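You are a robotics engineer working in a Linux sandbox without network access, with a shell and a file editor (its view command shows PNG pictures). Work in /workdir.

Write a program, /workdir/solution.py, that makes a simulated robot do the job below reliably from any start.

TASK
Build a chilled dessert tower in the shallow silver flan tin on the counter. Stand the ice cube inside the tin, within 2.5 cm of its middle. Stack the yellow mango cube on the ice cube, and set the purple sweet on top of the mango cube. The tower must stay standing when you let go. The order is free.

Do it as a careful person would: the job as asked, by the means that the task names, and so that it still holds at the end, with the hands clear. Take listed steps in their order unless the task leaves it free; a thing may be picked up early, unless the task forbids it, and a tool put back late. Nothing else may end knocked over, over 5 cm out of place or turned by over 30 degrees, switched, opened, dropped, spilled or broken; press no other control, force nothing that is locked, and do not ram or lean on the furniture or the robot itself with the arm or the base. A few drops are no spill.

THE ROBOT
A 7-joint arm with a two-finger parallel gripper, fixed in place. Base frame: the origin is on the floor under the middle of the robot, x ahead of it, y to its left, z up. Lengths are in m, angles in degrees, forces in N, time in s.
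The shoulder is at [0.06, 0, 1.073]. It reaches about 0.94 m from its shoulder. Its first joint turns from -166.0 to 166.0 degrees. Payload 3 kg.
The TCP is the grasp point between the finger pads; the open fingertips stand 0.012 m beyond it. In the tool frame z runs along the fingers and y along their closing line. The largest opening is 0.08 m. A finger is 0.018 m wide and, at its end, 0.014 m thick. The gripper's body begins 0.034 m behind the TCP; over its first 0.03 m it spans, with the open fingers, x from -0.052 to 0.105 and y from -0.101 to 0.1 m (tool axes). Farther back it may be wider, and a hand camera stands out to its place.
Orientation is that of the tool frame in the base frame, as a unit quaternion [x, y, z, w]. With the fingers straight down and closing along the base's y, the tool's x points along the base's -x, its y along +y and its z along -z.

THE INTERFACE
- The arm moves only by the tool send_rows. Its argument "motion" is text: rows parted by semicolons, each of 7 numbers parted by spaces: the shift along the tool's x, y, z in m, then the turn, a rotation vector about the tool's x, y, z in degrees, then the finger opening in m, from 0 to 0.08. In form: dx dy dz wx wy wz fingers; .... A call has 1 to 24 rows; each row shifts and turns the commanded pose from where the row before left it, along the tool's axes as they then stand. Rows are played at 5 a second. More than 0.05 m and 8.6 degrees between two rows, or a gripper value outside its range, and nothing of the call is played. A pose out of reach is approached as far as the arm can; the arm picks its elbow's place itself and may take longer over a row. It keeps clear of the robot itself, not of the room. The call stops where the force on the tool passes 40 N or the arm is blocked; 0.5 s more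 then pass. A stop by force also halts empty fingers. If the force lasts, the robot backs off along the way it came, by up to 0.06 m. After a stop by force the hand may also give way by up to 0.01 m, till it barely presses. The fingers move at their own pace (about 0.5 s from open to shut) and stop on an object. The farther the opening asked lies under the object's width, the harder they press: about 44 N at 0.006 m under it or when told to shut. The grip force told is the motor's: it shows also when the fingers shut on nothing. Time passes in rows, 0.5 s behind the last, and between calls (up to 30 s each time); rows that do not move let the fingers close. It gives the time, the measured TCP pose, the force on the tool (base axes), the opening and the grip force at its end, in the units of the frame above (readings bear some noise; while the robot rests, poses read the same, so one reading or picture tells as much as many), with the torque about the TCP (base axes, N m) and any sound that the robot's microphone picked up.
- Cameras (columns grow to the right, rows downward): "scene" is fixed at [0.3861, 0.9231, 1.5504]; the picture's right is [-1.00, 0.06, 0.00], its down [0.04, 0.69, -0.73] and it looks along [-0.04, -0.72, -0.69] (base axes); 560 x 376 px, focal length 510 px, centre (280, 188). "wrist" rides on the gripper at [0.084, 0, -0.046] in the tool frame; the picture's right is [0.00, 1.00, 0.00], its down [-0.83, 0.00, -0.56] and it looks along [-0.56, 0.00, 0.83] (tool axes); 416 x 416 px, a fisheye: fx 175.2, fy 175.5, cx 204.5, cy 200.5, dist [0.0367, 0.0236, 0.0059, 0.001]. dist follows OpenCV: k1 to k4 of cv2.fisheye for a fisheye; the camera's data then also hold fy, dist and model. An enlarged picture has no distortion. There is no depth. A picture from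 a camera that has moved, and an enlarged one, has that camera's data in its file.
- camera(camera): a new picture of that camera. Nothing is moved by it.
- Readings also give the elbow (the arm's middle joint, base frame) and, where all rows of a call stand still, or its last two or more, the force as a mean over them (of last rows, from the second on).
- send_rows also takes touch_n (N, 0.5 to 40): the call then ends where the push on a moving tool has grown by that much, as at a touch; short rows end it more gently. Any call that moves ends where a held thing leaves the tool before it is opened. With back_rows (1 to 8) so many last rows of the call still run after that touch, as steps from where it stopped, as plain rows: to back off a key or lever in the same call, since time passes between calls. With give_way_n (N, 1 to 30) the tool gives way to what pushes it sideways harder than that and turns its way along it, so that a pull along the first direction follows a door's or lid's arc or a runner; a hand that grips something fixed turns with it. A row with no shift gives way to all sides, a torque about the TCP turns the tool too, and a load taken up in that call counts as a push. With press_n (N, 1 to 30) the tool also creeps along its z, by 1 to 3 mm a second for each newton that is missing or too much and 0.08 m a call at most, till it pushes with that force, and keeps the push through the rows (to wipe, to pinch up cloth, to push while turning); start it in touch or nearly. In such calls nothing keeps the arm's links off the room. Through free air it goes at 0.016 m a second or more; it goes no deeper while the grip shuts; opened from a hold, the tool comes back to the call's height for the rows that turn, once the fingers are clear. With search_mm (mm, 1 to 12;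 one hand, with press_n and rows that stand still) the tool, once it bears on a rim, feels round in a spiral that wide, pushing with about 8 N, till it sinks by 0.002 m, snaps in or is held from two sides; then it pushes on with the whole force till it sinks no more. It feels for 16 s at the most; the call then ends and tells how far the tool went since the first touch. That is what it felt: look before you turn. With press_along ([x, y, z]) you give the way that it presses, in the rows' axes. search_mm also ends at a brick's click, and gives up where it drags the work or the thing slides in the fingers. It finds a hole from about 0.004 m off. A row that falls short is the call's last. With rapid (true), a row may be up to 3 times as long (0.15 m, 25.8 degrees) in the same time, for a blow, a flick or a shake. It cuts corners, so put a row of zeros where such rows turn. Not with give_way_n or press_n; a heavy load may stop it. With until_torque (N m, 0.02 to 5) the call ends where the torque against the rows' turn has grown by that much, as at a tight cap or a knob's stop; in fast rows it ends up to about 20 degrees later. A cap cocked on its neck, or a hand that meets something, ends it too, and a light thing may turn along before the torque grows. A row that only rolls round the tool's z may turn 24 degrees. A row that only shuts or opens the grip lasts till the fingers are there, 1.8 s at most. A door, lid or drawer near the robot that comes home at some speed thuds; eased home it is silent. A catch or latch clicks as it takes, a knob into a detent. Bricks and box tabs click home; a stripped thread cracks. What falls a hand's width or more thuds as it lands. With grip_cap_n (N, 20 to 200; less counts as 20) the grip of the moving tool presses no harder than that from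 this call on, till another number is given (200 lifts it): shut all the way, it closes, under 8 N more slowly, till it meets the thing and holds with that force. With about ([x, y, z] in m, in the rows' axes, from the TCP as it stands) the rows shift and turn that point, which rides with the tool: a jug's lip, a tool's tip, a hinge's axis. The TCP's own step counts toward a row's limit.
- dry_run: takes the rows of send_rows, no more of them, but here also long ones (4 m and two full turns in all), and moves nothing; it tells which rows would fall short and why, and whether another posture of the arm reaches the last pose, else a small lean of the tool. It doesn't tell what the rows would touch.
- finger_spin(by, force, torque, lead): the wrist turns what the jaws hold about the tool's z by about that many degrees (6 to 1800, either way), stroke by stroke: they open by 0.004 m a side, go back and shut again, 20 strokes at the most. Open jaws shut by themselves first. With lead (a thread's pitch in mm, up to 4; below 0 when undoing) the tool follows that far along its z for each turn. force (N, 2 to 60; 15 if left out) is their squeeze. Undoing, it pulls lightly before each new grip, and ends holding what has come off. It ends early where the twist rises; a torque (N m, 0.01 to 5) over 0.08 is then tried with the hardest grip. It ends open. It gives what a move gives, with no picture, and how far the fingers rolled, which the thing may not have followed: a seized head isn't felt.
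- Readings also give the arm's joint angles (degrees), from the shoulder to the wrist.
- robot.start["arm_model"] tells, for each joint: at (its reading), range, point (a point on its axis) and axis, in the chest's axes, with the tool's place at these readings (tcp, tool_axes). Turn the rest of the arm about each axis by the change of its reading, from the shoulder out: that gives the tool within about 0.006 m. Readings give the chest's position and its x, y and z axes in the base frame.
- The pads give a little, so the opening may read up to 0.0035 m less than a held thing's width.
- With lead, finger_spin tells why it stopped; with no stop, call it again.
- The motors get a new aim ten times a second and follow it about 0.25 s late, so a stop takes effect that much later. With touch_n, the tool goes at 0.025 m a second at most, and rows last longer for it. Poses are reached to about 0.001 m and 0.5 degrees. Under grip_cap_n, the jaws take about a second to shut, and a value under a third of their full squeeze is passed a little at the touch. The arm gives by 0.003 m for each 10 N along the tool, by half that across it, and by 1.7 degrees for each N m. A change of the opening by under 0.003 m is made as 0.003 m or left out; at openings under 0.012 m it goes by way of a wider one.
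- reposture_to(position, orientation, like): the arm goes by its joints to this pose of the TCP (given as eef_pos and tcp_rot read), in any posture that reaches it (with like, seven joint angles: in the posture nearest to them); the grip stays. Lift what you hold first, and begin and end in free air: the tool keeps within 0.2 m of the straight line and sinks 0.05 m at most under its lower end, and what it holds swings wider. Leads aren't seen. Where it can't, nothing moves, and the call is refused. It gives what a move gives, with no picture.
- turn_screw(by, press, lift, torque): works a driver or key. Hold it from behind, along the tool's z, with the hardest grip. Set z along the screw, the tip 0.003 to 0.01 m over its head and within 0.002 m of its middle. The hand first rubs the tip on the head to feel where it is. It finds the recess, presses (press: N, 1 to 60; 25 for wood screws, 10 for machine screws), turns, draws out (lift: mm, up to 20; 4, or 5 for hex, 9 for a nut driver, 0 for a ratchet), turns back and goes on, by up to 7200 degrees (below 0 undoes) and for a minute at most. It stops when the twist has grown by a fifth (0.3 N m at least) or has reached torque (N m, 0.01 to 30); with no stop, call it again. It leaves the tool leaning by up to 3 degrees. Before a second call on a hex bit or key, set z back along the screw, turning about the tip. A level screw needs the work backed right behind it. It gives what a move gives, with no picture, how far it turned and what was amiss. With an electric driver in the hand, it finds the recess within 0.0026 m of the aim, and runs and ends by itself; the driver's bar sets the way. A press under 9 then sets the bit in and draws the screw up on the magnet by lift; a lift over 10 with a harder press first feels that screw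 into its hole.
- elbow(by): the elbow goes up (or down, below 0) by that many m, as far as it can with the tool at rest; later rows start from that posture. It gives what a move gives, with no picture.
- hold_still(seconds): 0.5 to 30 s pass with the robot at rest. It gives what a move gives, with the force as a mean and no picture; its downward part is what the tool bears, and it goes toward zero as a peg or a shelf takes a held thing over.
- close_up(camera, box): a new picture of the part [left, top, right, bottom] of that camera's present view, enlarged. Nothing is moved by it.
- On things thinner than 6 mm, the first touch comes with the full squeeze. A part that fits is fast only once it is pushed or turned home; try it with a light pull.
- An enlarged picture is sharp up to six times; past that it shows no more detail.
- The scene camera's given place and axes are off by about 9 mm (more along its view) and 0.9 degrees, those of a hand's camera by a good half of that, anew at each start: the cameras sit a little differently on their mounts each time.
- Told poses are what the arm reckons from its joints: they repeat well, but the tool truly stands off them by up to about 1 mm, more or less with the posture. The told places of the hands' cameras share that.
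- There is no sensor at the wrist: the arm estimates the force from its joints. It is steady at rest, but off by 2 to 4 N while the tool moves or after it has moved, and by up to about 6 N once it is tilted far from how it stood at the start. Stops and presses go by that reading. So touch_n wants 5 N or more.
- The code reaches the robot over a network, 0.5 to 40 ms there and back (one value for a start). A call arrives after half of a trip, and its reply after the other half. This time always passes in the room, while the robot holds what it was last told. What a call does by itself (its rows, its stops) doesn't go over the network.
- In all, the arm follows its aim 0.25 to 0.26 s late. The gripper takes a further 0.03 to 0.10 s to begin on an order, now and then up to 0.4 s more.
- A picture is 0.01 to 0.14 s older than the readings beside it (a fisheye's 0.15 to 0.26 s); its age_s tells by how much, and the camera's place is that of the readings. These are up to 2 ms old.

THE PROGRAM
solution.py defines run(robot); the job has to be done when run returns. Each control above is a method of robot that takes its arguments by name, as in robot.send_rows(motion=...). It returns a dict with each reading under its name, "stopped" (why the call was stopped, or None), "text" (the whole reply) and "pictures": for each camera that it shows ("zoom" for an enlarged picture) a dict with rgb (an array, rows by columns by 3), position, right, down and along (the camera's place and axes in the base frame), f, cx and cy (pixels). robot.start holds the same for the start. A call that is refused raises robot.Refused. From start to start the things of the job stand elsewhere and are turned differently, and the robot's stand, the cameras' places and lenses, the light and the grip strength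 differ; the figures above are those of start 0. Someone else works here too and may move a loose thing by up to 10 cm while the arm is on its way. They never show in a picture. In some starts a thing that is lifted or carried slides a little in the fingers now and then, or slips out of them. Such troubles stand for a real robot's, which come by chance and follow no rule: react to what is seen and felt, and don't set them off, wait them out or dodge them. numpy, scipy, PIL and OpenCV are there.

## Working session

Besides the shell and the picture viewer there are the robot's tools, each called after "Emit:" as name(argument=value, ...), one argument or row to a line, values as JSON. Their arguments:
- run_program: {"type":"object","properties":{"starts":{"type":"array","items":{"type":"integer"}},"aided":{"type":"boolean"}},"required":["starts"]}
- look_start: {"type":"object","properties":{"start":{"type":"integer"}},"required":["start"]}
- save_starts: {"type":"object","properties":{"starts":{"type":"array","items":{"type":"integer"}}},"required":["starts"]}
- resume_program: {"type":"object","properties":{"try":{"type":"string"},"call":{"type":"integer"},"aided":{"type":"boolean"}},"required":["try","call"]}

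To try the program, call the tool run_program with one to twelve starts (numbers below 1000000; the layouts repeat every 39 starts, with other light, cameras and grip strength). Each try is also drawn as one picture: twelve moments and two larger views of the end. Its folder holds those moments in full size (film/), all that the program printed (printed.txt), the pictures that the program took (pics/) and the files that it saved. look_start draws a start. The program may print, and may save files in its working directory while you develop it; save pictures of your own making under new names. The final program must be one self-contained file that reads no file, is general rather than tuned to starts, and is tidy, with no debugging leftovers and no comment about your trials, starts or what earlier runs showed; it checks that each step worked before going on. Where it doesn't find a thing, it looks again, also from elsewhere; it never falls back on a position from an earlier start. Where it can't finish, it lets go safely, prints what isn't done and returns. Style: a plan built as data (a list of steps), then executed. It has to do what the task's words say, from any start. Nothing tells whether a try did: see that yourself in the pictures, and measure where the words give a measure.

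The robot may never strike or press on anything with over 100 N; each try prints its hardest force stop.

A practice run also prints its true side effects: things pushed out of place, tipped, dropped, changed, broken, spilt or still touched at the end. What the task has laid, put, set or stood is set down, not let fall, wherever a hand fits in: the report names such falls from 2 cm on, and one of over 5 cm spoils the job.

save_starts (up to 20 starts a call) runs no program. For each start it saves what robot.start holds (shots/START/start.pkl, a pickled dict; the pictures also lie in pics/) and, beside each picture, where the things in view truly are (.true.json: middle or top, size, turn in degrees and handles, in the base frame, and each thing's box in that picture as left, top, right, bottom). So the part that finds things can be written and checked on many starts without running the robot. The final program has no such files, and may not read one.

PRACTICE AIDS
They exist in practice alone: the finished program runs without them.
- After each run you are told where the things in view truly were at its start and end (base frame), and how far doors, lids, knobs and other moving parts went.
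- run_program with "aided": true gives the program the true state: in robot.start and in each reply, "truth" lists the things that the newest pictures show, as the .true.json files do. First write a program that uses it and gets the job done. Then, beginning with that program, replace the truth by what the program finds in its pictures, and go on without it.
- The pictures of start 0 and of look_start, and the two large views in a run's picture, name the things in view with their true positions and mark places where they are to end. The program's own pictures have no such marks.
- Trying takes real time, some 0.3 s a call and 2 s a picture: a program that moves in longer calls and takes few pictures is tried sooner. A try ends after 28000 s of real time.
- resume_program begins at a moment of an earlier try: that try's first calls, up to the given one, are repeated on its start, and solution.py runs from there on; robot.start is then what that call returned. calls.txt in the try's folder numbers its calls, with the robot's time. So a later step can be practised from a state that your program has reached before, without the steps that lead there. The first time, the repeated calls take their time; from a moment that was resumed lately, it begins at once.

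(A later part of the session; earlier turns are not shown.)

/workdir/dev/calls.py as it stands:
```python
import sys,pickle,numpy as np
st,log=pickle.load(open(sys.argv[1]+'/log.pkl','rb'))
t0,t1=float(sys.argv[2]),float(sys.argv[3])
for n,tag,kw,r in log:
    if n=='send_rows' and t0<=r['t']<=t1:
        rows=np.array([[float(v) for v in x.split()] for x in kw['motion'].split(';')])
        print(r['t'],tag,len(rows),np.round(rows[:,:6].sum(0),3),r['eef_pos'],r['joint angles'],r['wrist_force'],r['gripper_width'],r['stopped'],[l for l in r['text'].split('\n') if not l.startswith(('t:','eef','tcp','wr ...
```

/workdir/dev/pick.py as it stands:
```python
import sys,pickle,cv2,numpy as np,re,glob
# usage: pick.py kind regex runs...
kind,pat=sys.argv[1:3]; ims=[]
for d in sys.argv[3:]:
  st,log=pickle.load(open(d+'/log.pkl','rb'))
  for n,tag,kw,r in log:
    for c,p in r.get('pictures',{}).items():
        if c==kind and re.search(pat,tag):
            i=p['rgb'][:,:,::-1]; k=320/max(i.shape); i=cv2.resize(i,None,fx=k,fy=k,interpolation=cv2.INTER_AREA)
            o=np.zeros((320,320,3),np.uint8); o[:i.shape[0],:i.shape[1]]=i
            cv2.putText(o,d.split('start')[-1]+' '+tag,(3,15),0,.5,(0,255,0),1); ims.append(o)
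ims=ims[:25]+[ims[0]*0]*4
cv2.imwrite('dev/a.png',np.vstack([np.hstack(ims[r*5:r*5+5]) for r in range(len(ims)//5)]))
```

Emit:
run_program(
  starts=[38,171,302,372,71,85,87,92,94,95,96,97],
)

```text
start 38: the program ran to its end; ended at 127 s after 100 calls; force stops 0; side effects: none; picture: runs/018_start38/film.png
truly, at the start (base frame, m): ice cube middle [0.128, 0.82, 0.913], turned -18.0 degrees; llanera top [0.128, 0.527, 0.904], turned 3.0 degrees; frozen mango chunk middle [0.142, 0.732, 0.91], turned 47.0 degrees; milk sweet middle [0.098, 0.777, 0.906], turned -7.0 degrees
truly, at the end (base frame, m): ice cube middle [0.129, 0.529, 0.917], turned 2.0 degrees; llanera top [0.128, 0.527, 0.904], turned 3.0 degrees; frozen mango chunk middle [0.128, 0.529, 0.94], turned 1.0 degrees; milk sweet middle [0.128, 0.529, 0.956], turned 1.0 degrees; flan mould middle [0.128, 0.527, 0.918], turned 3.0 degrees; calamansi middle [0.216, 0.86, 0.913], turned -90.0 degrees
Done: the tower stands in the tin.
t 126.8 calls 100

start 171: the program ran to its end; ended at 129 s after 103 calls; force stops 0; side effects: none; picture: runs/018_start171/film.png
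truly, at the start (base frame, m): ice cube middle [0.124, 0.514, 0.913], turned 73.0 degrees; llanera top [0.022, 0.62, 0.904], turned 64.0 degrees; frozen mango chunk middle [0.208, 0.829, 0.91], turned -7.0 degrees; milk sweet middle [0.279, 0.595, 0.906], turned -36.0 degrees; flan mould middle [0.022, 0.62, 0.918], turned 64.0 degrees; middle hob right knob middle [-0.452, 0.62, 0.917], turned to 0.0 degrees (shut 0.0, open 160.0)
truly, at the end (base frame, m): ice cube middle [0.024, 0.62, 0.917], turned 63.0 degrees; llanera top [0.022, 0.62, 0.904], turned 64.0 degrees; frozen mango chunk middle [0.025, 0.622, 0.94], turned -116.0 degrees; milk sweet middle [0.025, 0.623, 0.956], turned -26.0 degrees; flan mould middle [0.022, 0.62, 0.918], turned 64.0 degrees; calamansi middle [0.098, 0.76, 0.913], turned -90.0 degrees
truly, parts that move: middle hob right knob turns from 0 (shut) to 160 (open) degrees: 0 at the start, 0 to 0 on the way, 0 at the end
Done: the tower stands in the tin.
t 128.9 calls 103

start 302: the program ran to its end; ended at 124 s after 97 calls; force stops 0; side effects: none; picture: runs/018_start302/film.png
truly, at the start (base frame, m): ice cube middle [0.023, 0.566, 0.913], turned -66.0 degrees; llanera top [0.132, 0.602, 0.904], turned 170.0 degrees; frozen mango chunk middle [0.303, 0.733, 0.91], turned -169.0 degrees; milk sweet middle [0.248, 0.648, 0.906], turned -176.0 degrees
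truly, at the end (base frame, m): ice cube middle [0.132, 0.601, 0.917], turned -8.0 degrees; llanera top [0.132, 0.602, 0.904], turned 170.0 degrees; frozen mango chunk middle [0.133, 0.601, 0.94], turned -99.0 degrees; milk sweet middle [0.133, 0.6, 0.956], turned 172.0 degrees; flan mould middle [0.132, 0.602, 0.918], turned 170.0 degrees; calamansi middle [0.198, 0.76, 0.913], turned -90.0 degrees
Done: the tower stands in the tin.
t 124.1 calls 97

start 372: the program ran to its end; ended at 115 s after 94 calls; force stops 0; side effects: none; picture: runs/018_start372/film.png
truly, at the start (base frame, m): ice cube middle [0.12, 0.635, 0.913], turned 23.0 degrees; llanera top [0.122, 0.783, 0.904], turned 88.0 degrees; frozen mango chunk middle [0.223, 0.541, 0.91], turned 169.0 degrees; milk sweet middle [0.224, 0.651, 0.906], turned 18.0 degrees; middle hob right knob middle [-0.451, 0.67, 0.917], turned to 0.0 degrees (shut 0.0, open 160.0)
truly, at the end (base frame, m): ice cube middle [0.123, 0.783, 0.917], turned -1.0 degrees; llanera top [0.122, 0.783, 0.904], turned 88.0 degrees; frozen mango chunk middle [0.123, 0.784, 0.94], turned 179.0 degrees; milk sweet middle [0.123, 0.784, 0.956], turned -2.0 degrees; flan mould middle [0.122, 0.783, 0.918], turned 88.0 degrees; calamansi middle [0.15, 0.687, 0.913], turned -90.0 degrees
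truly, parts that move: middle hob right knob turns from 0 (shut) to 160 (open) degrees: 0 at the start, 0 to 0 on the way, 0 at the end; far hob left knob turns from 0 (shut) to 160 (open) degrees: 0 at the start, 0 to 0 on the way, 0 at the end
Done: the tower stands in the tin.
t 114.3 calls 94

start 71: the program ran to its end; ended at 107 s after 95 calls; force stops 0; side effects: none; picture: runs/018_start71/film.png
truly, at the start (base frame, m): ice cube middle [0.011, 0.475, 0.913], turned 134.0 degrees; llanera top [-0.003, 0.765, 0.904], turned 1.0 degrees; frozen mango chunk middle [0.253, 0.78, 0.91], turned -4.0 degrees; milk sweet middle [0.046, 0.554, 0.906], turned -165.0 degrees; flan mould middle [-0.003, 0.765, 0.918], turned 1.0 degrees; calamansi middle [0.117, 0.81, 0.913], turned -90.0 degrees
truly, at the end (base frame, m): ice cube middle [-0.001, 0.765, 0.917], turned -179.0 degrees; llanera top [-0.003, 0.765, 0.904], turned 1.0 degrees; frozen mango chunk middle [-0.001, 0.763, 0.94], turned 2.0 degrees; milk sweet middle [0.001, 0.762, 0.956], turned -178.0 degrees; flan mould middle [-0.003, 0.765, 0.918], turned 1.0 degrees; calamansi middle [0.117, 0.81, 0.913], turned -90.0 degrees; middle hob right knob middle [-0.402, 0.67, 0.917], turned to 0.0 degrees (shut 0.0, open 160.0)
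truly, parts that move: middle hob right knob turns from 0 (shut) to 160 (open) degrees: 0 at the start, 0 to 0 on the way, 0 at the end
Done: the tower stands in the tin.
t 107.0 calls 95

start 85: the program ran to its end; ended at 111 s after 90 calls; force stops 0; side effects: none; picture: runs/018_start85/film.png
truly, at the start (base frame, m): ice cube middle [0.462, 0.646, 0.913], turned 9.0 degrees; llanera top [0.462, 0.499, 0.904], turned -6.0 degrees; frozen mango chunk middle [0.554, 0.194, 0.91], turned -47.0 degrees; milk sweet middle [0.291, 0.398, 0.906], turned 74.0 degrees
truly, at the end (base frame, m): ice cube middle [0.463, 0.499, 0.917], turned -6.0 degrees; llanera top [0.463, 0.499, 0.904], turned -6.0 degrees; frozen mango chunk middle [0.464, 0.501, 0.94], turned -6.0 degrees; milk sweet middle [0.464, 0.502, 0.956], turned 83.0 degrees; flan mould middle [0.463, 0.499, 0.918], turned -6.0 degrees; calamansi middle [0.605, 0.541, 0.913], turned -135.0 degrees
truly, parts that move: middle hob right knob turns from 0 (shut) to 160 (open) degrees: 0 at the start, 0 to 0 on the way, 0 at the end; far hob left knob turns from 0 (shut) to 160 (open) degrees: 0 at the start, 0 to 0 on the way, 0 at the end
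Done: the tower stands in the tin.
t 111.2 calls 90

start 87: the program ran to its end; ended at 110 s after 95 calls; force stops 0; side effects: none; picture: runs/018_start87/film.png
truly, at the start (base frame, m): ice cube middle [0.386, 0.368, 0.913], turned -28.0 degrees; llanera top [0.518, 0.375, 0.904], turned 128.0 degrees; frozen mango chunk middle [0.651, 0.364, 0.91], turned 152.0 degrees; milk sweet middle [0.365, 0.491, 0.906], turned -149.0 degrees; flan mould middle [0.518, 0.375, 0.918], turned 128.0 degrees; calamansi middle [0.6, 0.546, 0.913], turned -135.0 degrees; middle hob right knob middle [0.154, 0.793, 0.917], turned to 0.0 degrees (shut 0.0, open 160.0)
truly, at the end (base frame, m): ice cube middle [0.519, 0.377, 0.917], turned 37.0 degrees; llanera top [0.518, 0.376, 0.904], turned 128.0 degrees; frozen mango chunk middle [0.519, 0.378, 0.94], turned -143.0 degrees; milk sweet middle [0.518, 0.379, 0.956], turned -143.0 degrees; flan mould middle [0.518, 0.376, 0.918], turned 128.0 degrees; calamansi middle [0.6, 0.546, 0.913], turned -135.0 degrees
truly, parts that move: middle hob right knob turns from 0 (shut) to 160 (open) degrees: 0 at the start, 0 to 0 on the way, 0 at the end
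Done: the tower stands in the tin.
t 110.1 calls 95

start 92: the program ran to its end; ended at 120 s after 100 calls; force stops 0; side effects: none; picture: runs/018_start92/film.png
truly, at the start (base frame, m): ice cube middle [0.459, 0.616, 0.913], turned 19.0 degrees; llanera top [0.478, 0.365, 0.904], turned 90.0 degrees; frozen mango chunk middle [0.693, 0.516, 0.91], turned -6.0 degrees; milk sweet middle [0.651, 0.369, 0.906], turned -23.0 degrees; flan mould middle [0.478, 0.365, 0.918], turned 90.0 degrees
truly, at the end (base frame, m): ice cube middle [0.478, 0.364, 0.917], turned 92.0 degrees; llanera top [0.478, 0.365, 0.904], turned 90.0 degrees; frozen mango chunk middle [0.479, 0.363, 0.94], turned 1.0 degrees; milk sweet middle [0.479, 0.361, 0.956], turned 1.0 degrees; flan mould middle [0.478, 0.365, 0.918], turned 90.0 degrees; calamansi middle [0.622, 0.48, 0.913], turned -135.0 degrees
truly, parts that move: middle hob right knob turns from 0 (shut) to 160 (open) degrees: 0 at the start, 0 to 0 on the way, 0 at the end
Done: the tower stands in the tin.
t 120.2 calls 100

start 94: the program ran to its end; ended at 112 s after 94 calls; force stops 0; side effects: none; picture: runs/018_start94/film.png
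truly, at the start (base frame, m): ice cube middle [0.487, 0.612, 0.913], turned -53.0 degrees; llanera top [0.475, 0.385, 0.904], turned -99.0 degrees; frozen mango chunk middle [0.609, 0.317, 0.91], turned -15.0 degrees; milk sweet middle [0.57, 0.214, 0.906], turned 70.0 degrees; flan mould middle [0.475, 0.385, 0.918], turned -99.0 degrees
truly, at the end (base frame, m): ice cube middle [0.477, 0.386, 0.917], turned -9.0 degrees; llanera top [0.475, 0.385, 0.904], turned -99.0 degrees; frozen mango chunk middle [0.478, 0.387, 0.94], turned -7.0 degrees; milk sweet middle [0.479, 0.388, 0.956], turned 83.0 degrees; flan mould middle [0.475, 0.385, 0.918], turned -99.0 degrees; calamansi middle [0.721, 0.495, 0.913], turned -135.0 degrees
truly, parts that move: middle hob right knob turns from 0 (shut) to 160 (open) degrees: 0 at the start, 0 to 0 on the way, 0 at the end
Done: the tower stands in the tin.
t 111.3 calls 94

start 95: the program ran to its end; ended at 131 s after 101 calls; force stops 0; side effects: none; picture: runs/018_start95/film.png
truly, at the start (base frame, m): ice cube middle [0.108, 0.449, 0.913], turned 167.0 degrees; llanera top [-0.005, 0.564, 0.904], turned 131.0 degrees; frozen mango chunk middle [0.439, 0.712, 0.91], turned 149.0 degrees; milk sweet middle [0.274, 0.529, 0.906], turned 30.0 degrees; far hob left knob middle [0.588, 0.147, 0.917], turned to 0.0 degrees (shut 0.0, open 160.0); far hob right knob middle [0.656, 0.079, 0.917], turned to 0.0 degrees (shut 0.0, open 160.0); calamansi middle [0.368, 0.651, 0.913], turned -135.0 degrees
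truly, at the end (base frame, m): ice cube middle [-0.005, 0.565, 0.917], turned -140.0 degrees; llanera top [-0.005, 0.564, 0.904], turned 131.0 degrees; frozen mango chunk middle [-0.004, 0.565, 0.94], turned 130.0 degrees; milk sweet middle [-0.005, 0.565, 0.956], turned 40.0 degrees; flan mould middle [-0.005, 0.564, 0.918], turned 131.0 degrees; calamansi middle [0.368, 0.651, 0.913], turned -135.0 degrees
truly, parts that move: far hob left knob turns from 0 (shut) to 160 (open) degrees: 0 at the start, 0 to 0 on the way, 0 at the end; far hob right knob turns from 0 (shut) to 160 (open) degrees: 0 at the start, 0 to 0 on the way, 0 at the end; middle hob right knob turns from 0 (shut) to 160 (open) degrees: 0 at the start, 0 to 0 on the way, 0 at the end
Done: the tower stands in the tin.
t 130.3 calls 101

start 96: the program ran to its end; ended at 115 s after 95 calls; force stops 0; side effects: none; picture: runs/018_start96/film.png
truly, at the start (base frame, m): ice cube middle [0.329, 0.468, 0.913], turned -84.0 degrees; llanera top [0.505, 0.547, 0.904], turned -10.0 degrees; frozen mango chunk middle [0.518, 0.322, 0.91], turned 89.0 degrees; milk sweet middle [0.469, 0.196, 0.906], turned 14.0 degrees; flan mould middle [0.505, 0.547, 0.918], turned -10.0 degrees; middle hob right knob middle [0.154, 0.793, 0.917], turned to 0.0 degrees (shut 0.0, open 160.0)
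truly, at the end (base frame, m): ice cube middle [0.504, 0.546, 0.917], turned -100.0 degrees; llanera top [0.506, 0.547, 0.904], turned -10.0 degrees; frozen mango chunk middle [0.503, 0.548, 0.94], turned 80.0 degrees; milk sweet middle [0.503, 0.548, 0.956], turned -9.0 degrees; flan mould middle [0.506, 0.547, 0.918], turned -10.0 degrees; calamansi middle [0.617, 0.405, 0.913], turned -135.0 degrees
truly, parts that move: middle hob right knob turns from 0 (shut) to 160 (open) degrees: 0 at the start, 0 to 0 on the way, 0 at the end
Done: the tower stands in the tin.
t 114.5 calls 95

start 97: the program ran to its end; ended at 116 s after 96 calls; force stops 0; side effects: none; picture: runs/018_start97/film.png
truly, at the start (base frame, m): ice cube middle [0.391, 0.527, 0.913], turned -156.0 degrees; llanera top [0.522, 0.385, 0.904], turned 44.0 degrees; frozen mango chunk middle [0.552, 0.176, 0.91], turned -102.0 degrees; milk sweet middle [0.494, 0.257, 0.906], turned 34.0 degrees; flan mould middle [0.522, 0.385, 0.918], turned 44.0 degrees; middle hob right knob middle [0.154, 0.793, 0.917], turned to 0.0 degrees (shut 0.0, open 160.0)
truly, at the end (base frame, m): ice cube middle [0.522, 0.383, 0.917], turned -135.0 degrees; llanera top [0.522, 0.385, 0.904], turned 44.0 degrees; frozen mango chunk middle [0.521, 0.384, 0.94], turned -135.0 degrees; milk sweet middle [0.521, 0.385, 0.956], turned 45.0 degrees; flan mould middle [0.522, 0.385, 0.918], turned 44.0 degrees; calamansi middle [0.704, 0.492, 0.913], turned -135.0 degrees
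truly, parts that move: middle hob right knob turns from 0 (shut) to 160 (open) degrees: 0 at the start, 0 to 0 on the way, 0 at the end
Done: the tower stands in the tin.
t 115.2 calls 96
```

```bash
cd /workdir; grep "rej\|FAILED\|stop" runs/018_*/dbg.txt | cut -c1-170 | head -40; grep -h "feel True" runs/018_*/dbg.txt | awk '{printf "%s ", $0; print ""}' | sed 's/.*\[ *\([-0-9.]*\) *\([-0-9.]*\) *\([-0-9.]*\) *\] .*/\3/' | tr '\n' ' '; echo; cat runs/018_start92/dbg.txt | cut -c1-150 | head -90
```

```text
runs/018_start171/dbg.txt:  52.0 #44      rej tin [ 18.3 620.9 916.3] yaw 78 s0.31 False
runs/018_start171/dbg.txt:  52.0 #44      rej tin [ 21.1 621.2 917.9] yaw 74 s0.30 False
runs/018_start171/dbg.txt:  52.0 #44    measure FAILED tin [ 23.  620.2 918. ] yaw 65 s0.62
runs/018_start71/dbg.txt:   4.1 #3    stop: None [", approached as far as the arm can: row 2 (row 2: the arm would meet the robot's body; short by 0.024 m and 0.0 degrees
runs/018_start71/dbg.txt:  10.1 #10    stop: None [", approached as far as the arm can: row 2 (row 2: the arm would meet the robot's body; short by 0.017 m and 6.0 degree
runs/018_start71/dbg.txt:  12.8 #17    stop: None [", approached as far as the arm can: row 4 (row 4: the arm would meet the robot's body; short by 0.006 m and 4.0 degree
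runs/018_start95/dbg.txt:  17.6 #5      rej tin [543.6 425.6 909. ] yaw 41 s0.25 False
runs/018_start95/dbg.txt:  17.6 #5      rej tin [537.  430.5 915.2] yaw 37 s0.23 False
runs/018_start95/dbg.txt:  17.6 #5    measure FAILED tin [532.3 431.8 918. ] yaw 39 s0.32
runs/018_start95/dbg.txt:  17.6 #6      rej tin [544.5 424.9 908. ] yaw 41 s0.23 False
runs/018_start95/dbg.txt:  17.6 #6      rej tin [535.8 428.1 914.2] yaw 42 s0.22 False
runs/018_start95/dbg.txt:  17.6 #6    measure FAILED tin [522.7 418.6 918. ] yaw 71 s0.26
runs/018_start95/dbg.txt:  35.2 #24      rej mango [ -6.3 344.9 916. ] yaw 71 s0.37 False
runs/018_start95/dbg.txt:  35.2 #24      rej mango [ -7.7 344.  915. ] yaw 72 s0.37 False
runs/018_start95/dbg.txt:  35.2 #24    measure FAILED mango [-15.6 331.6 910. ] yaw 34 s0.29
runs/018_start95/dbg.txt:  35.2 #25      rej mango [ -2.6 347.5 919. ] yaw 69 s0.36 False
runs/018_start95/dbg.txt:  35.2 #25      rej mango [ -3.4 347.  918.5] yaw 69 s0.36 False
runs/018_start95/dbg.txt:  35.2 #25    measure FAILED mango [-15.6 331.6 910. ] yaw 34 s0.29
runs/018_start95/dbg.txt:  35.2 #26      rej mango [-13.4 340.2 912.5] yaw 163 s0.34 False
runs/018_start95/dbg.txt:  35.2 #26      rej mango [-14.1 339.7 912. ] yaw 163 s0.34 False
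runs/018_start95/dbg.txt:  35.2 #26    measure FAILED mango [-14.5 337.4 910. ] yaw 71 s0.28
runs/018_start97/dbg.txt:  10.3 #9      rej ice [870.9 202.8 911.9] yaw 43 s0.44 False
runs/018_start97/dbg.txt:  10.3 #9      rej ice [876.6 200.9 908.8] yaw 39 s0.44 False
runs/018_start97/dbg.txt:  10.3 #9    measure FAILED ice [862.7 204.7 913. ] yaw 61 s0.37
8.7 9.3 7.9 8.6 11.1 8.5 9. 9. 9. 9.2 8.9 8.6 9. 8.7 8.4 8.9 8.8 8.6 8.9 8.4 8.5 8.7 8.1 7.8 8.8 8.7 8.1 9.1 14.1 8.5 9. 8.6 8.5 8.9 8.8 8.7 
   0.0 #0 come_forward 
   0.0 #0 survey 
   0.0 #1   hints {'tin': [0.48, 0.38], 'ice': [0.46, 0.64], 'mango': [0.7, 0.54], 'sweet': [0.66, 0.38]}
   9.1 #4    measure tin [474.1 363.3 918. ] yaw 91 s0.57
   9.1 #5    measure sweet [645.3 368.4 906.5] yaw 158 s0.67
   9.1 #6    measure mango [687.7 514.8 910. ] yaw -5 s0.76
   9.1 #7    measure lime [616.6 477.3 913. ] yaw -18 s0.60
   9.1 #8    measure ice [452.  613.1 913. ] yaw 20 s0.85
   9.1 #8   look ['ice', 'lime', 'mango', 'sweet', 'tin'] [ 0.   0.3 -1.5] [-0.22 -0.08 -0.05]
  17.7 #11    measure tin [478.5 359.7 918. ] yaw 87 s0.48
  17.7 #12    measure sweet [653.4 363.6 906.5] yaw 158 s0.69
  17.7 #13    measure mango [695.2 511.7 910. ] yaw -5 s0.78
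  17.7 #14    measure lime [624.1 475.  913. ] yaw 8 s0.65
  17.7 #15    measure ice [458.4 611.5 913. ] yaw 20 s0.89
  17.7 #15   look ['ice', 'lime', 'mango', 'sweet', 'tin'] [ 4.6 -0.6 -2. ] [-0.67 -0.05 -0.1 ]
  23.9 #19    measure tin [480.  362.5 918. ] yaw 93 s0.53
  23.9 #20    measure sweet [653.4 367.4 906.5] yaw 158 s0.66
  23.9 #21    measure mango [695.2 516.6 910. ] yaw -5 s0.78
  23.9 #22    measure lime [623.2 479.6 913. ] yaw -9 s0.67
  23.9 #23    measure ice [457.1 615.9 913. ] yaw 19 s0.70
  23.9 #23   look ['ice', 'lime', 'mango', 'sweet', 'tin'] [ 6.3  0.8 -0.6] [-0.48 -0.32 -0.14]
  23.9 #23 approach ice tin
  29.1 #27    measure ice [458.6 616.6 913. ] yaw 20 s0.91
  29.1 #27   look ['ice'] [7.3 0.8 0.3] [-0.46 -0.61  0.17] ice [458.5 616.4 913. ] yaw 20 s0.91
  30.6 #30    measure ice [458.6 616.3 913. ] yaw 19 s0.88
  30.6 #30   look ['ice'] [7.3 0.7 0.8] [-0.44 -0.62  0.16] ice [458.7 616.  913. ] yaw 19 s0.88
  30.6 #30   grasp [459. 616. 921.] rel -128 lean 0 0.03 0.041999999999999996
  30.6 #30 take 
  35.1 #33   feel False [ 0.5 -0.2 -0.9] [-0.5, 0.0, -0.3]
  36.2 #34   width 0.0295 lead -0.4 off [ 0.5 -0.2 -0.8]
  36.2 #34 bring tin
  41.5 #37    measure tin [478.3 363.9 918. ] yaw 92 s0.49
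  41.5 #37   look ['tin'] [7.2 0.9 0.5] [-0.43 -0.58  0.08] tin [478.2 363.9 918. ] yaw 92 s0.49
  41.5 #37 set_down 
  45.8 #39   feel False [-0.4  0.3  0.2] [-1.0, -0.5, -0.2]
  50.0 #40   feel True [-0.7  0.2  8.7] [-1.9, -0.8, -0.4]
  54.4 #45    measure ice [476.9 363.1 917. ] yaw 1 s0.82
  54.4 #45   look ['ice'] [7.1 0.8 0.7] [-0.44 -0.57  0.08] ice [477.  363.2 917. ] yaw 1 s0.82
  54.4 #45 approach mango ice
  59.0 #49    measure mango [692.  515.9 910. ] yaw -6 s0.74
  59.0 #49   look ['mango'] [6.9 0.4 1.2] [-0.48 -0.53  0.08] mango [692.4 516.  910. ] yaw -6 s0.74
  61.7 #53    measure mango [691.8 516.  910. ] yaw -6 s0.71
  61.7 #53   look ['mango'] [6.7 0.  1.5] [-0.52 -0.5   0.06] mango [692.2 516.  910. ] yaw -6 s0.71
  61.7 #53   grasp [692. 516. 918.] rel -45 lean 14 0.024 0.036000000000000004
  61.7 #53 take 
  65.3 #55   feel False [ 0.  -0.   0.5] [-0.9, -0.1, -0.6]
  66.4 #56   width 0.0226 lead 0.1 off [-0.1 -0.   0.3]
  66.4 #56 bring ice
  72.3 #60    measure ice [477.6 363.2 917. ] yaw 1 s0.84
  72.3 #60   look ['ice'] [6.7 0.  1.5] [-0.52 -0.49  0.06] ice [477.6 363.2 917. ] yaw 1 s0.84
  72.3 #60 set_down 
  76.3 #63   feel False [-0.3  0.1 -0.5] [-0.9, 0.8, -1.2]
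  80.7 #64   feel True [0.4 0.5 8.1] [-0.5, 0.0, -0.4]
  86.2 #70    measure mango [478.4 362.9 940. ] yaw 2 s0.78
  86.2 #70   look ['mango'] [6.7 0.  1.5] [-0.53 -0.49  0.06] mango [478.3 362.9 940. ] yaw 2 s0.78
  86.2 #70 approach sweet mango
  89.0 #73    measure sweet [649.6 369.3 906.5] yaw 157 s0.58
  89.0 #73   look ['sweet'] [ 6.7 -0.2  1.6] [-0.56 -0.5   0.08] sweet [649.7 369.2 906.5] yaw 157 s0.58
  91.7 #77    measure sweet [650.8 369.  906.5] yaw 158 s0.50
  91.7 #77   look ['sweet'] [ 6.8 -0.2  1.5] [-0.56 -0.5   0.06] sweet [650.7 369.  906.5] yaw 158 s0.50
  91.7 #77   grasp [651. 369. 914.] rel -54 lean 0 0.02 0.032
  91.7 #77 take 
  95.9 #80   feel False [-0.5  0.6 -0.3] [-0.3, 0.3, -0.5]
  97.0 #81   width 0.0192 lead 0.6 off [-0.4  0.5  0.6]
  97.0 #81 bring mango
 101.9 #85    measure mango [478.8 362.9 940. ] yaw 1 s0.76
 101.9 #85   look ['mango'] [ 6.8 -0.1  1.5] [-0.55 -0.51  0.07] mango [478.7 362.9 940. ] yaw 1 s0.76
 101.9 #85 set_down 
 109.2 #88   feel True [0.3 0.3 7.8] [0.7, -0.6, 1.3]
 115.1 #94    measure sweet [478.7 360.6 956.5] yaw 1 s0.67
 115.1 #94   look ['sweet'] [ 6.8 -0.1  1.5] [-0.55 -0.51  0.07] sweet [478.7 360.6 956.5] yaw 1 s0.67
 115.1 #94 inspect 
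 120.2 #99    measure tin [478.6 364.4 918. ] yaw 90 s0.61
 120.2 #100    measure sweet [478.7 360.6 956.5] yaw 1 s0.68
 120.2 #100   look ['sweet', 'tin'] [ 6.8 -0.1  1.4] [-0.56 -0.51  0.06]
```

View /workdir/runs/018_start171/film.png

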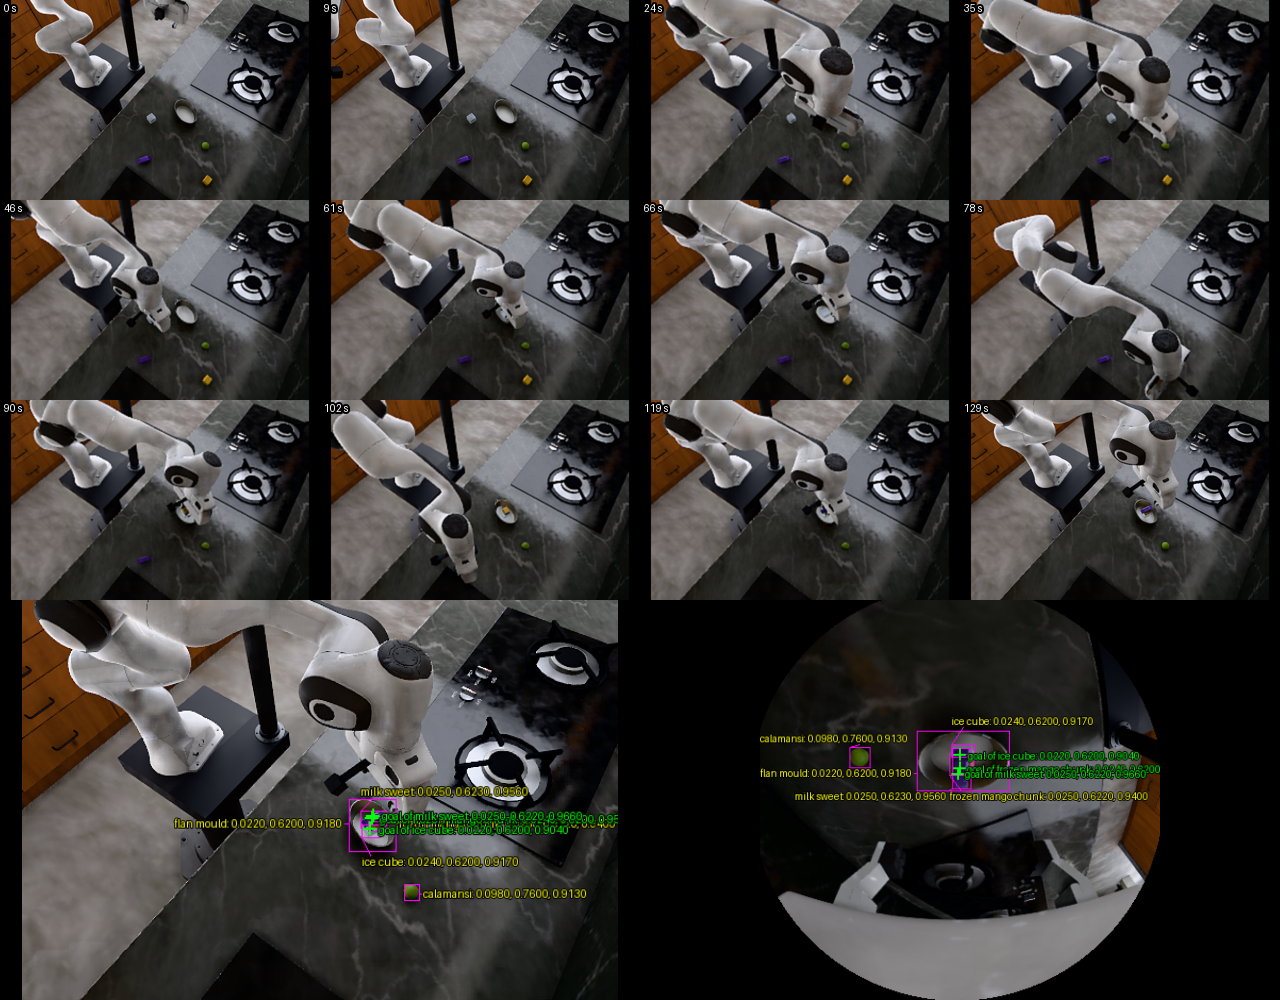

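```bash
cd /workdir; head -32 runs/018_start71/dbg.txt | cut -c1-200; python dev/calls.py runs/018_start71 0 32 | cut -c1-230; echo; head -44 runs/018_start95/dbg.txt | grep -v rej | cut -c1-130; sed -n '/bring tin/,/set_down/p' runs/018_start171/dbg.txt | cut -c1-150; python dev/pick.py wrist "bring tin|survey" runs/018_start171 runs/018_start95 runs/018_start71
```

```text
   0.0 #0 come_forward 
   0.0 #1 survey 
   0.0 #2   hints {'mango': [0.25, 0.78], 'sweet': [0.06, 0.57]}
   4.1 #3    stop: None [", approached as far as the arm can: row 2 (row 2: the arm would meet the robot's body; short by 0.024 m and 0.0 degrees)\njoints allow a turn about the tool's z of: [10.0, 0.
   4.1 #5    measure tin [ -4.5 770.3 918. ] yaw 1 s0.66
   4.1 #6    measure sweet [ 45.2 555.6 906.5] yaw 15 s0.70
   4.1 #7    measure mango [258.7 787.3 910. ] yaw -4 s0.81
   4.1 #8    measure lime [119.5 818.4 913. ] yaw 57 s0.68
   4.1 #9    measure ice [  9.3 475.2 913. ] yaw 44 s0.90
   4.1 #9   look ['ice', 'lime', 'mango', 'sweet', 'tin'] [ 0.  -0.9  5.1] [ 0.08 -0.07 -0.04]
  10.1 #10    stop: None [", approached as far as the arm can: row 2 (row 2: the arm would meet the robot's body; short by 0.017 m and 6.0 degrees)\njoints allow a turn about the tool's z of: [10.0, 0
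  10.1 #12    measure tin [ -4.3 765.1 918. ] yaw 1 s0.67
  10.1 #13    measure sweet [ 44.8 554.2 906.5] yaw 15 s0.69
  10.1 #14    measure mango [254.4 781.7 910. ] yaw -3 s0.81
  10.1 #15    measure lime [117.3 812.4 913. ] yaw 52 s0.70
  10.1 #16    measure ice [  9.5 474.8 913. ] yaw 44 s0.90
  10.1 #16   look ['ice', 'lime', 'mango', 'sweet', 'tin'] [ 0.  -1.   5.7] [ 0.13 -0.1  -0.07]
  12.8 #17    stop: None [", approached as far as the arm can: row 4 (row 4: the arm would meet the robot's body; short by 0.006 m and 4.0 degrees)\njoints allow a turn about the tool's z of: [0.0, 0.
  12.8 #19    measure tin [ -4.1 765.  918. ] yaw 1 s0.66
  12.8 #20    measure sweet [ 44.3 553.3 906.5] yaw 15 s0.70
  12.8 #21    measure mango [253.  780.5 910. ] yaw -2 s0.81
  12.8 #22    measure lime [116.5 811.  913. ] yaw 57 s0.66
  12.8 #23    measure ice [  9.1 474.1 913. ] yaw 44 s0.90
  12.8 #23   look ['ice', 'lime', 'mango', 'sweet', 'tin'] [-0.  -0.   6.6] [ 0.25 -0.13 -0.07]
  12.8 #23 approach ice tin
  17.3 #26    measure ice [ 10.4 473.9 913. ] yaw 44 s0.91
  17.3 #26   look ['ice'] [0.7 0.2 6.8] [ 0.25 -0.16 -0.2 ] ice [ 10.2 474.6 913. ] yaw 44 s0.91
  19.7 #30    measure ice [  9.7 474.6 913. ] yaw 44 s0.90
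  19.7 #30   look ['ice'] [0.6 0.4 7. ] [ 0.29 -0.15 -0.18] ice [  9.9 474.6 913. ] yaw 44 s0.90
  19.7 #30   grasp [ 10. 475. 921.] rel -232 lean 0 0.03 0.041999999999999996
  19.7 #30 take 
  23.2 #32   feel False [ 0.1 -0.1 -0.3] [-0.7, 1.3, 1.5]
4.1 survey  14 [-0.169  0.188  0.074  0.     0.    -2.06 ] [-0.0119, 0.4851, 1.1943] [29.2, -27.5, 56.8, 113.8, 22.9, 82.8, 79.7] [0.0, 0.0, 0.0] 0.0799 None ["out of reach, approached as far as the arm can: row 2 (row 2: the arm 
10.1 survey  16 [-1.8800e-01  3.4000e-02  5.4000e-02  0.0000e+00  0.0000e+00 -8.4237e+01] [-0.0119, 0.4851, 1.1943] [29.2, -27.5, 56.8, 113.8, 22.9, 82.8, 79.7] [0.0, 0.0, -0.1] 0.0799 None ["out of reach, approached as far as the
12.8 survey  24 [-1.20000e-01 -6.20000e-02  9.60000e-02  0.00000e+00  0.00000e+00
 -1.60345e+02] [0.0006, 0.5003, 1.1842] [22.7, -26.8, 61.7, 112.6, 23.7, 81.8, 61.3] [0.1, 2.3, 0.0] 0.0799 None ["out of reach, approached as far as the arm can: row 4 (row 4: the arm would meet the robot's body; short by 0.006 m
17.3 approach ice tin 11 [ 4.0000e-03 -2.7000e-02  1.9300e-01 -1.7500e-01 -1.4600e-01 -2.7242e+01] [0.0099, 0.4747, 0.991] [25.5, -16.9, 69.6, 137.7, 20.9, 50.1, 36.9] [-0.2, 1.7, 1.1] 0.0799 None []
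18.8 approach ice tin 3 [-0.    -0.     0.043  0.213  0.085 -0.387] [0.011, 0.4746, 0.9486] [14.3, -9.9, 82.0, 140.1, 14.8, 42.0, 41.0] [0.3, 2.5, 1.1] 0.0421 None []
19.7 approach ice tin 2 [0.001 0.001 0.001 0.213 0.086 0.082] [0.0102, 0.4746, 0.9477] [13.1, -9.5, 83.3, 139.9, 14.0, 42.3, 41.7] [0.8, 1.9, 1.2] 0.0421 None []
20.9 take  2 [ 0.     0.     0.    -0.212 -0.087 -0.235] [0.0102, 0.4746, 0.9477] [13.1, -9.5, 83.3, 139.9, 14.0, 42.3, 41.7] [0.8, 1.9, 1.1] 0.0421 None []
23.2 take  9 [ 0.     0.     0.027 -0.212 -0.086 -0.235] [0.01, 0.4745, 0.9207] [-5.1, -9.8, 102.1, 141.1, 15.9, 37.7, 40.0] [-0.7, 1.3, 1.5] 0.0421 None []
24.3 take  2 [0. 0. 0. 0. 0. 0.] [0.0098, 0.4745, 0.9207] [-5.1, -9.8, 102.2, 141.1, 15.9, 37.7, 40.0] [-0.7, 1.2, 1.6] 0.0297 None ['mean force: [-0.65, 1.24, 1.63]']
29.5 bring tin 23 [ -0.278   0.142  -0.048  -0.07   -0.087 -46.343] [-0.0053, 0.7949, 0.9704] [-71.8, -65.4, 141.5, 36.8, 34.8, 84.2, -4.8] [0.3, 1.3, 0.6] 0.0297 None []
30.4 bring tin 2 [ 0.    -0.002  0.001  0.079  0.319  0.239] [-0.0027, 0.7947, 0.9704] [-73.0, -66.6, 141.7, 34.1, 34.7, 85.7, -4.3] [0.9, 1.7, 0.9] 0.0297 None []

   0.0 #0 come_forward 
   0.0 #0 survey 
   0.0 #1   hints {'ice': [0.11, 0.46], 'mango': [0.44, 0.71], 'sweet': [0.27, 0.53]}
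  17.6 #5    measure FAILED tin [532.3 431.8 918. ] yaw 39 s0.32
  17.6 #6    measure FAILED tin [522.7 418.6 918. ] yaw 71 s0.26
  17.6 #7    measure sweet [274.4 528.8 906.5] yaw 30 s0.74
  17.6 #8    measure mango [443.3 714.9 910. ] yaw 149 s0.78
  17.6 #9    measure lime [370.1 652.1 913. ] yaw 7 s0.75
  17.6 #10    measure ice [105.7 448.2 913. ] yaw 77 s0.86
  17.6 #10   look ['ice', 'lime', 'mango', 'sweet'] [ 0.  -0.7  3.4] [ 0.03 -0.03 -0.02]
  27.7 #14    measure tin [ -5.8 563.9 918. ] yaw 130 s0.60
  27.7 #15    measure sweet [273.1 529.  906.5] yaw 30 s0.74
  27.7 #16    measure mango [438.7 712.7 910. ] yaw 149 s0.74
  27.7 #17    measure lime [367.2 651.  913. ] yaw 34 s0.73
  27.7 #18    measure ice [106.5 449.3 913. ] yaw 76 s0.83
  27.7 #18   look ['ice', 'lime', 'mango', 'sweet', 'tin'] [-0.5 -0.6  3.6] [ 0.16 -0.13 -0.07]
  35.2 #22    measure tin [ -3.4 563.7 918. ] yaw 130 s0.55
  35.2 #23    measure sweet [274.1 528.3 906.5] yaw 30 s0.73
  35.2 #24    measure FAILED mango [-15.6 331.6 910. ] yaw 34 s0.29
  35.2 #25    measure FAILED mango [-15.6 331.6 910. ] yaw 34 s0.29
  35.2 #26    measure FAILED mango [-14.5 337.4 910. ] yaw 71 s0.28
  35.2 #27    measure lime [368.2 650.  913. ] yaw 38 s0.76
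  35.2 #28    measure ice [107.7 448.8 913. ] yaw 76 s0.85
  35.2 #28   look ['ice', 'lime', 'sweet', 'tin'] [-0.3 -0.7  3.6] [ 0.11 -0.18 -0.05]
  35.2 #28 approach ice tin
  41.5 #32    measure ice [107.7 448.6 913. ] yaw 77 s0.77
  41.5 #32   look ['ice'] [-0.4 -0.7  3.7] [ 0.11 -0.12 -0.13] ice [107.7 448.5 913. ] yaw 77 s0.77
  44.1 #36    measure ice [107.9 448.1 913. ] yaw 77 s0.70
  44.1 #36   look ['ice'] [-0.4 -0.6  3.4] [ 0.11 -0.12 -0.13] ice [107.6 448.2 913. ] yaw 77 s0.70
  44.1 #36   grasp [108. 448. 921.] rel -97 lean 0 0.03 0.041999999999999996
  44.1 #36 take 
  47.7 #38   feel False [-0.1  0.3 -1. ] [-0.3, 1.0, -0.1]
  48.8 #39   width 0.0295 lead 0.1 off [-0.   0.4 -0.6]
  48.8 #39 bring tin
  47.3 #41 bring tin
  52.0 #44      rej tin [ 18.3 620.9 916.3] yaw 78 s0.31 False
  52.0 #44      rej tin [ 21.1 621.2 917.9] yaw 74 s0.30 False
  52.0 #44    measure FAILED tin [ 23.  620.2 918. ] yaw 65 s0.62
  52.0 #44    measure tin [ 23.7 618.9 918. ] yaw 63 s0.42
  52.0 #44   look ['tin'] [-5.8  2.1 -5.8] [0.22 0.13 0.19] tin [ 23.6 619.2 918. ] yaw 63 s0.42
  52.0 #44 set_down 
```

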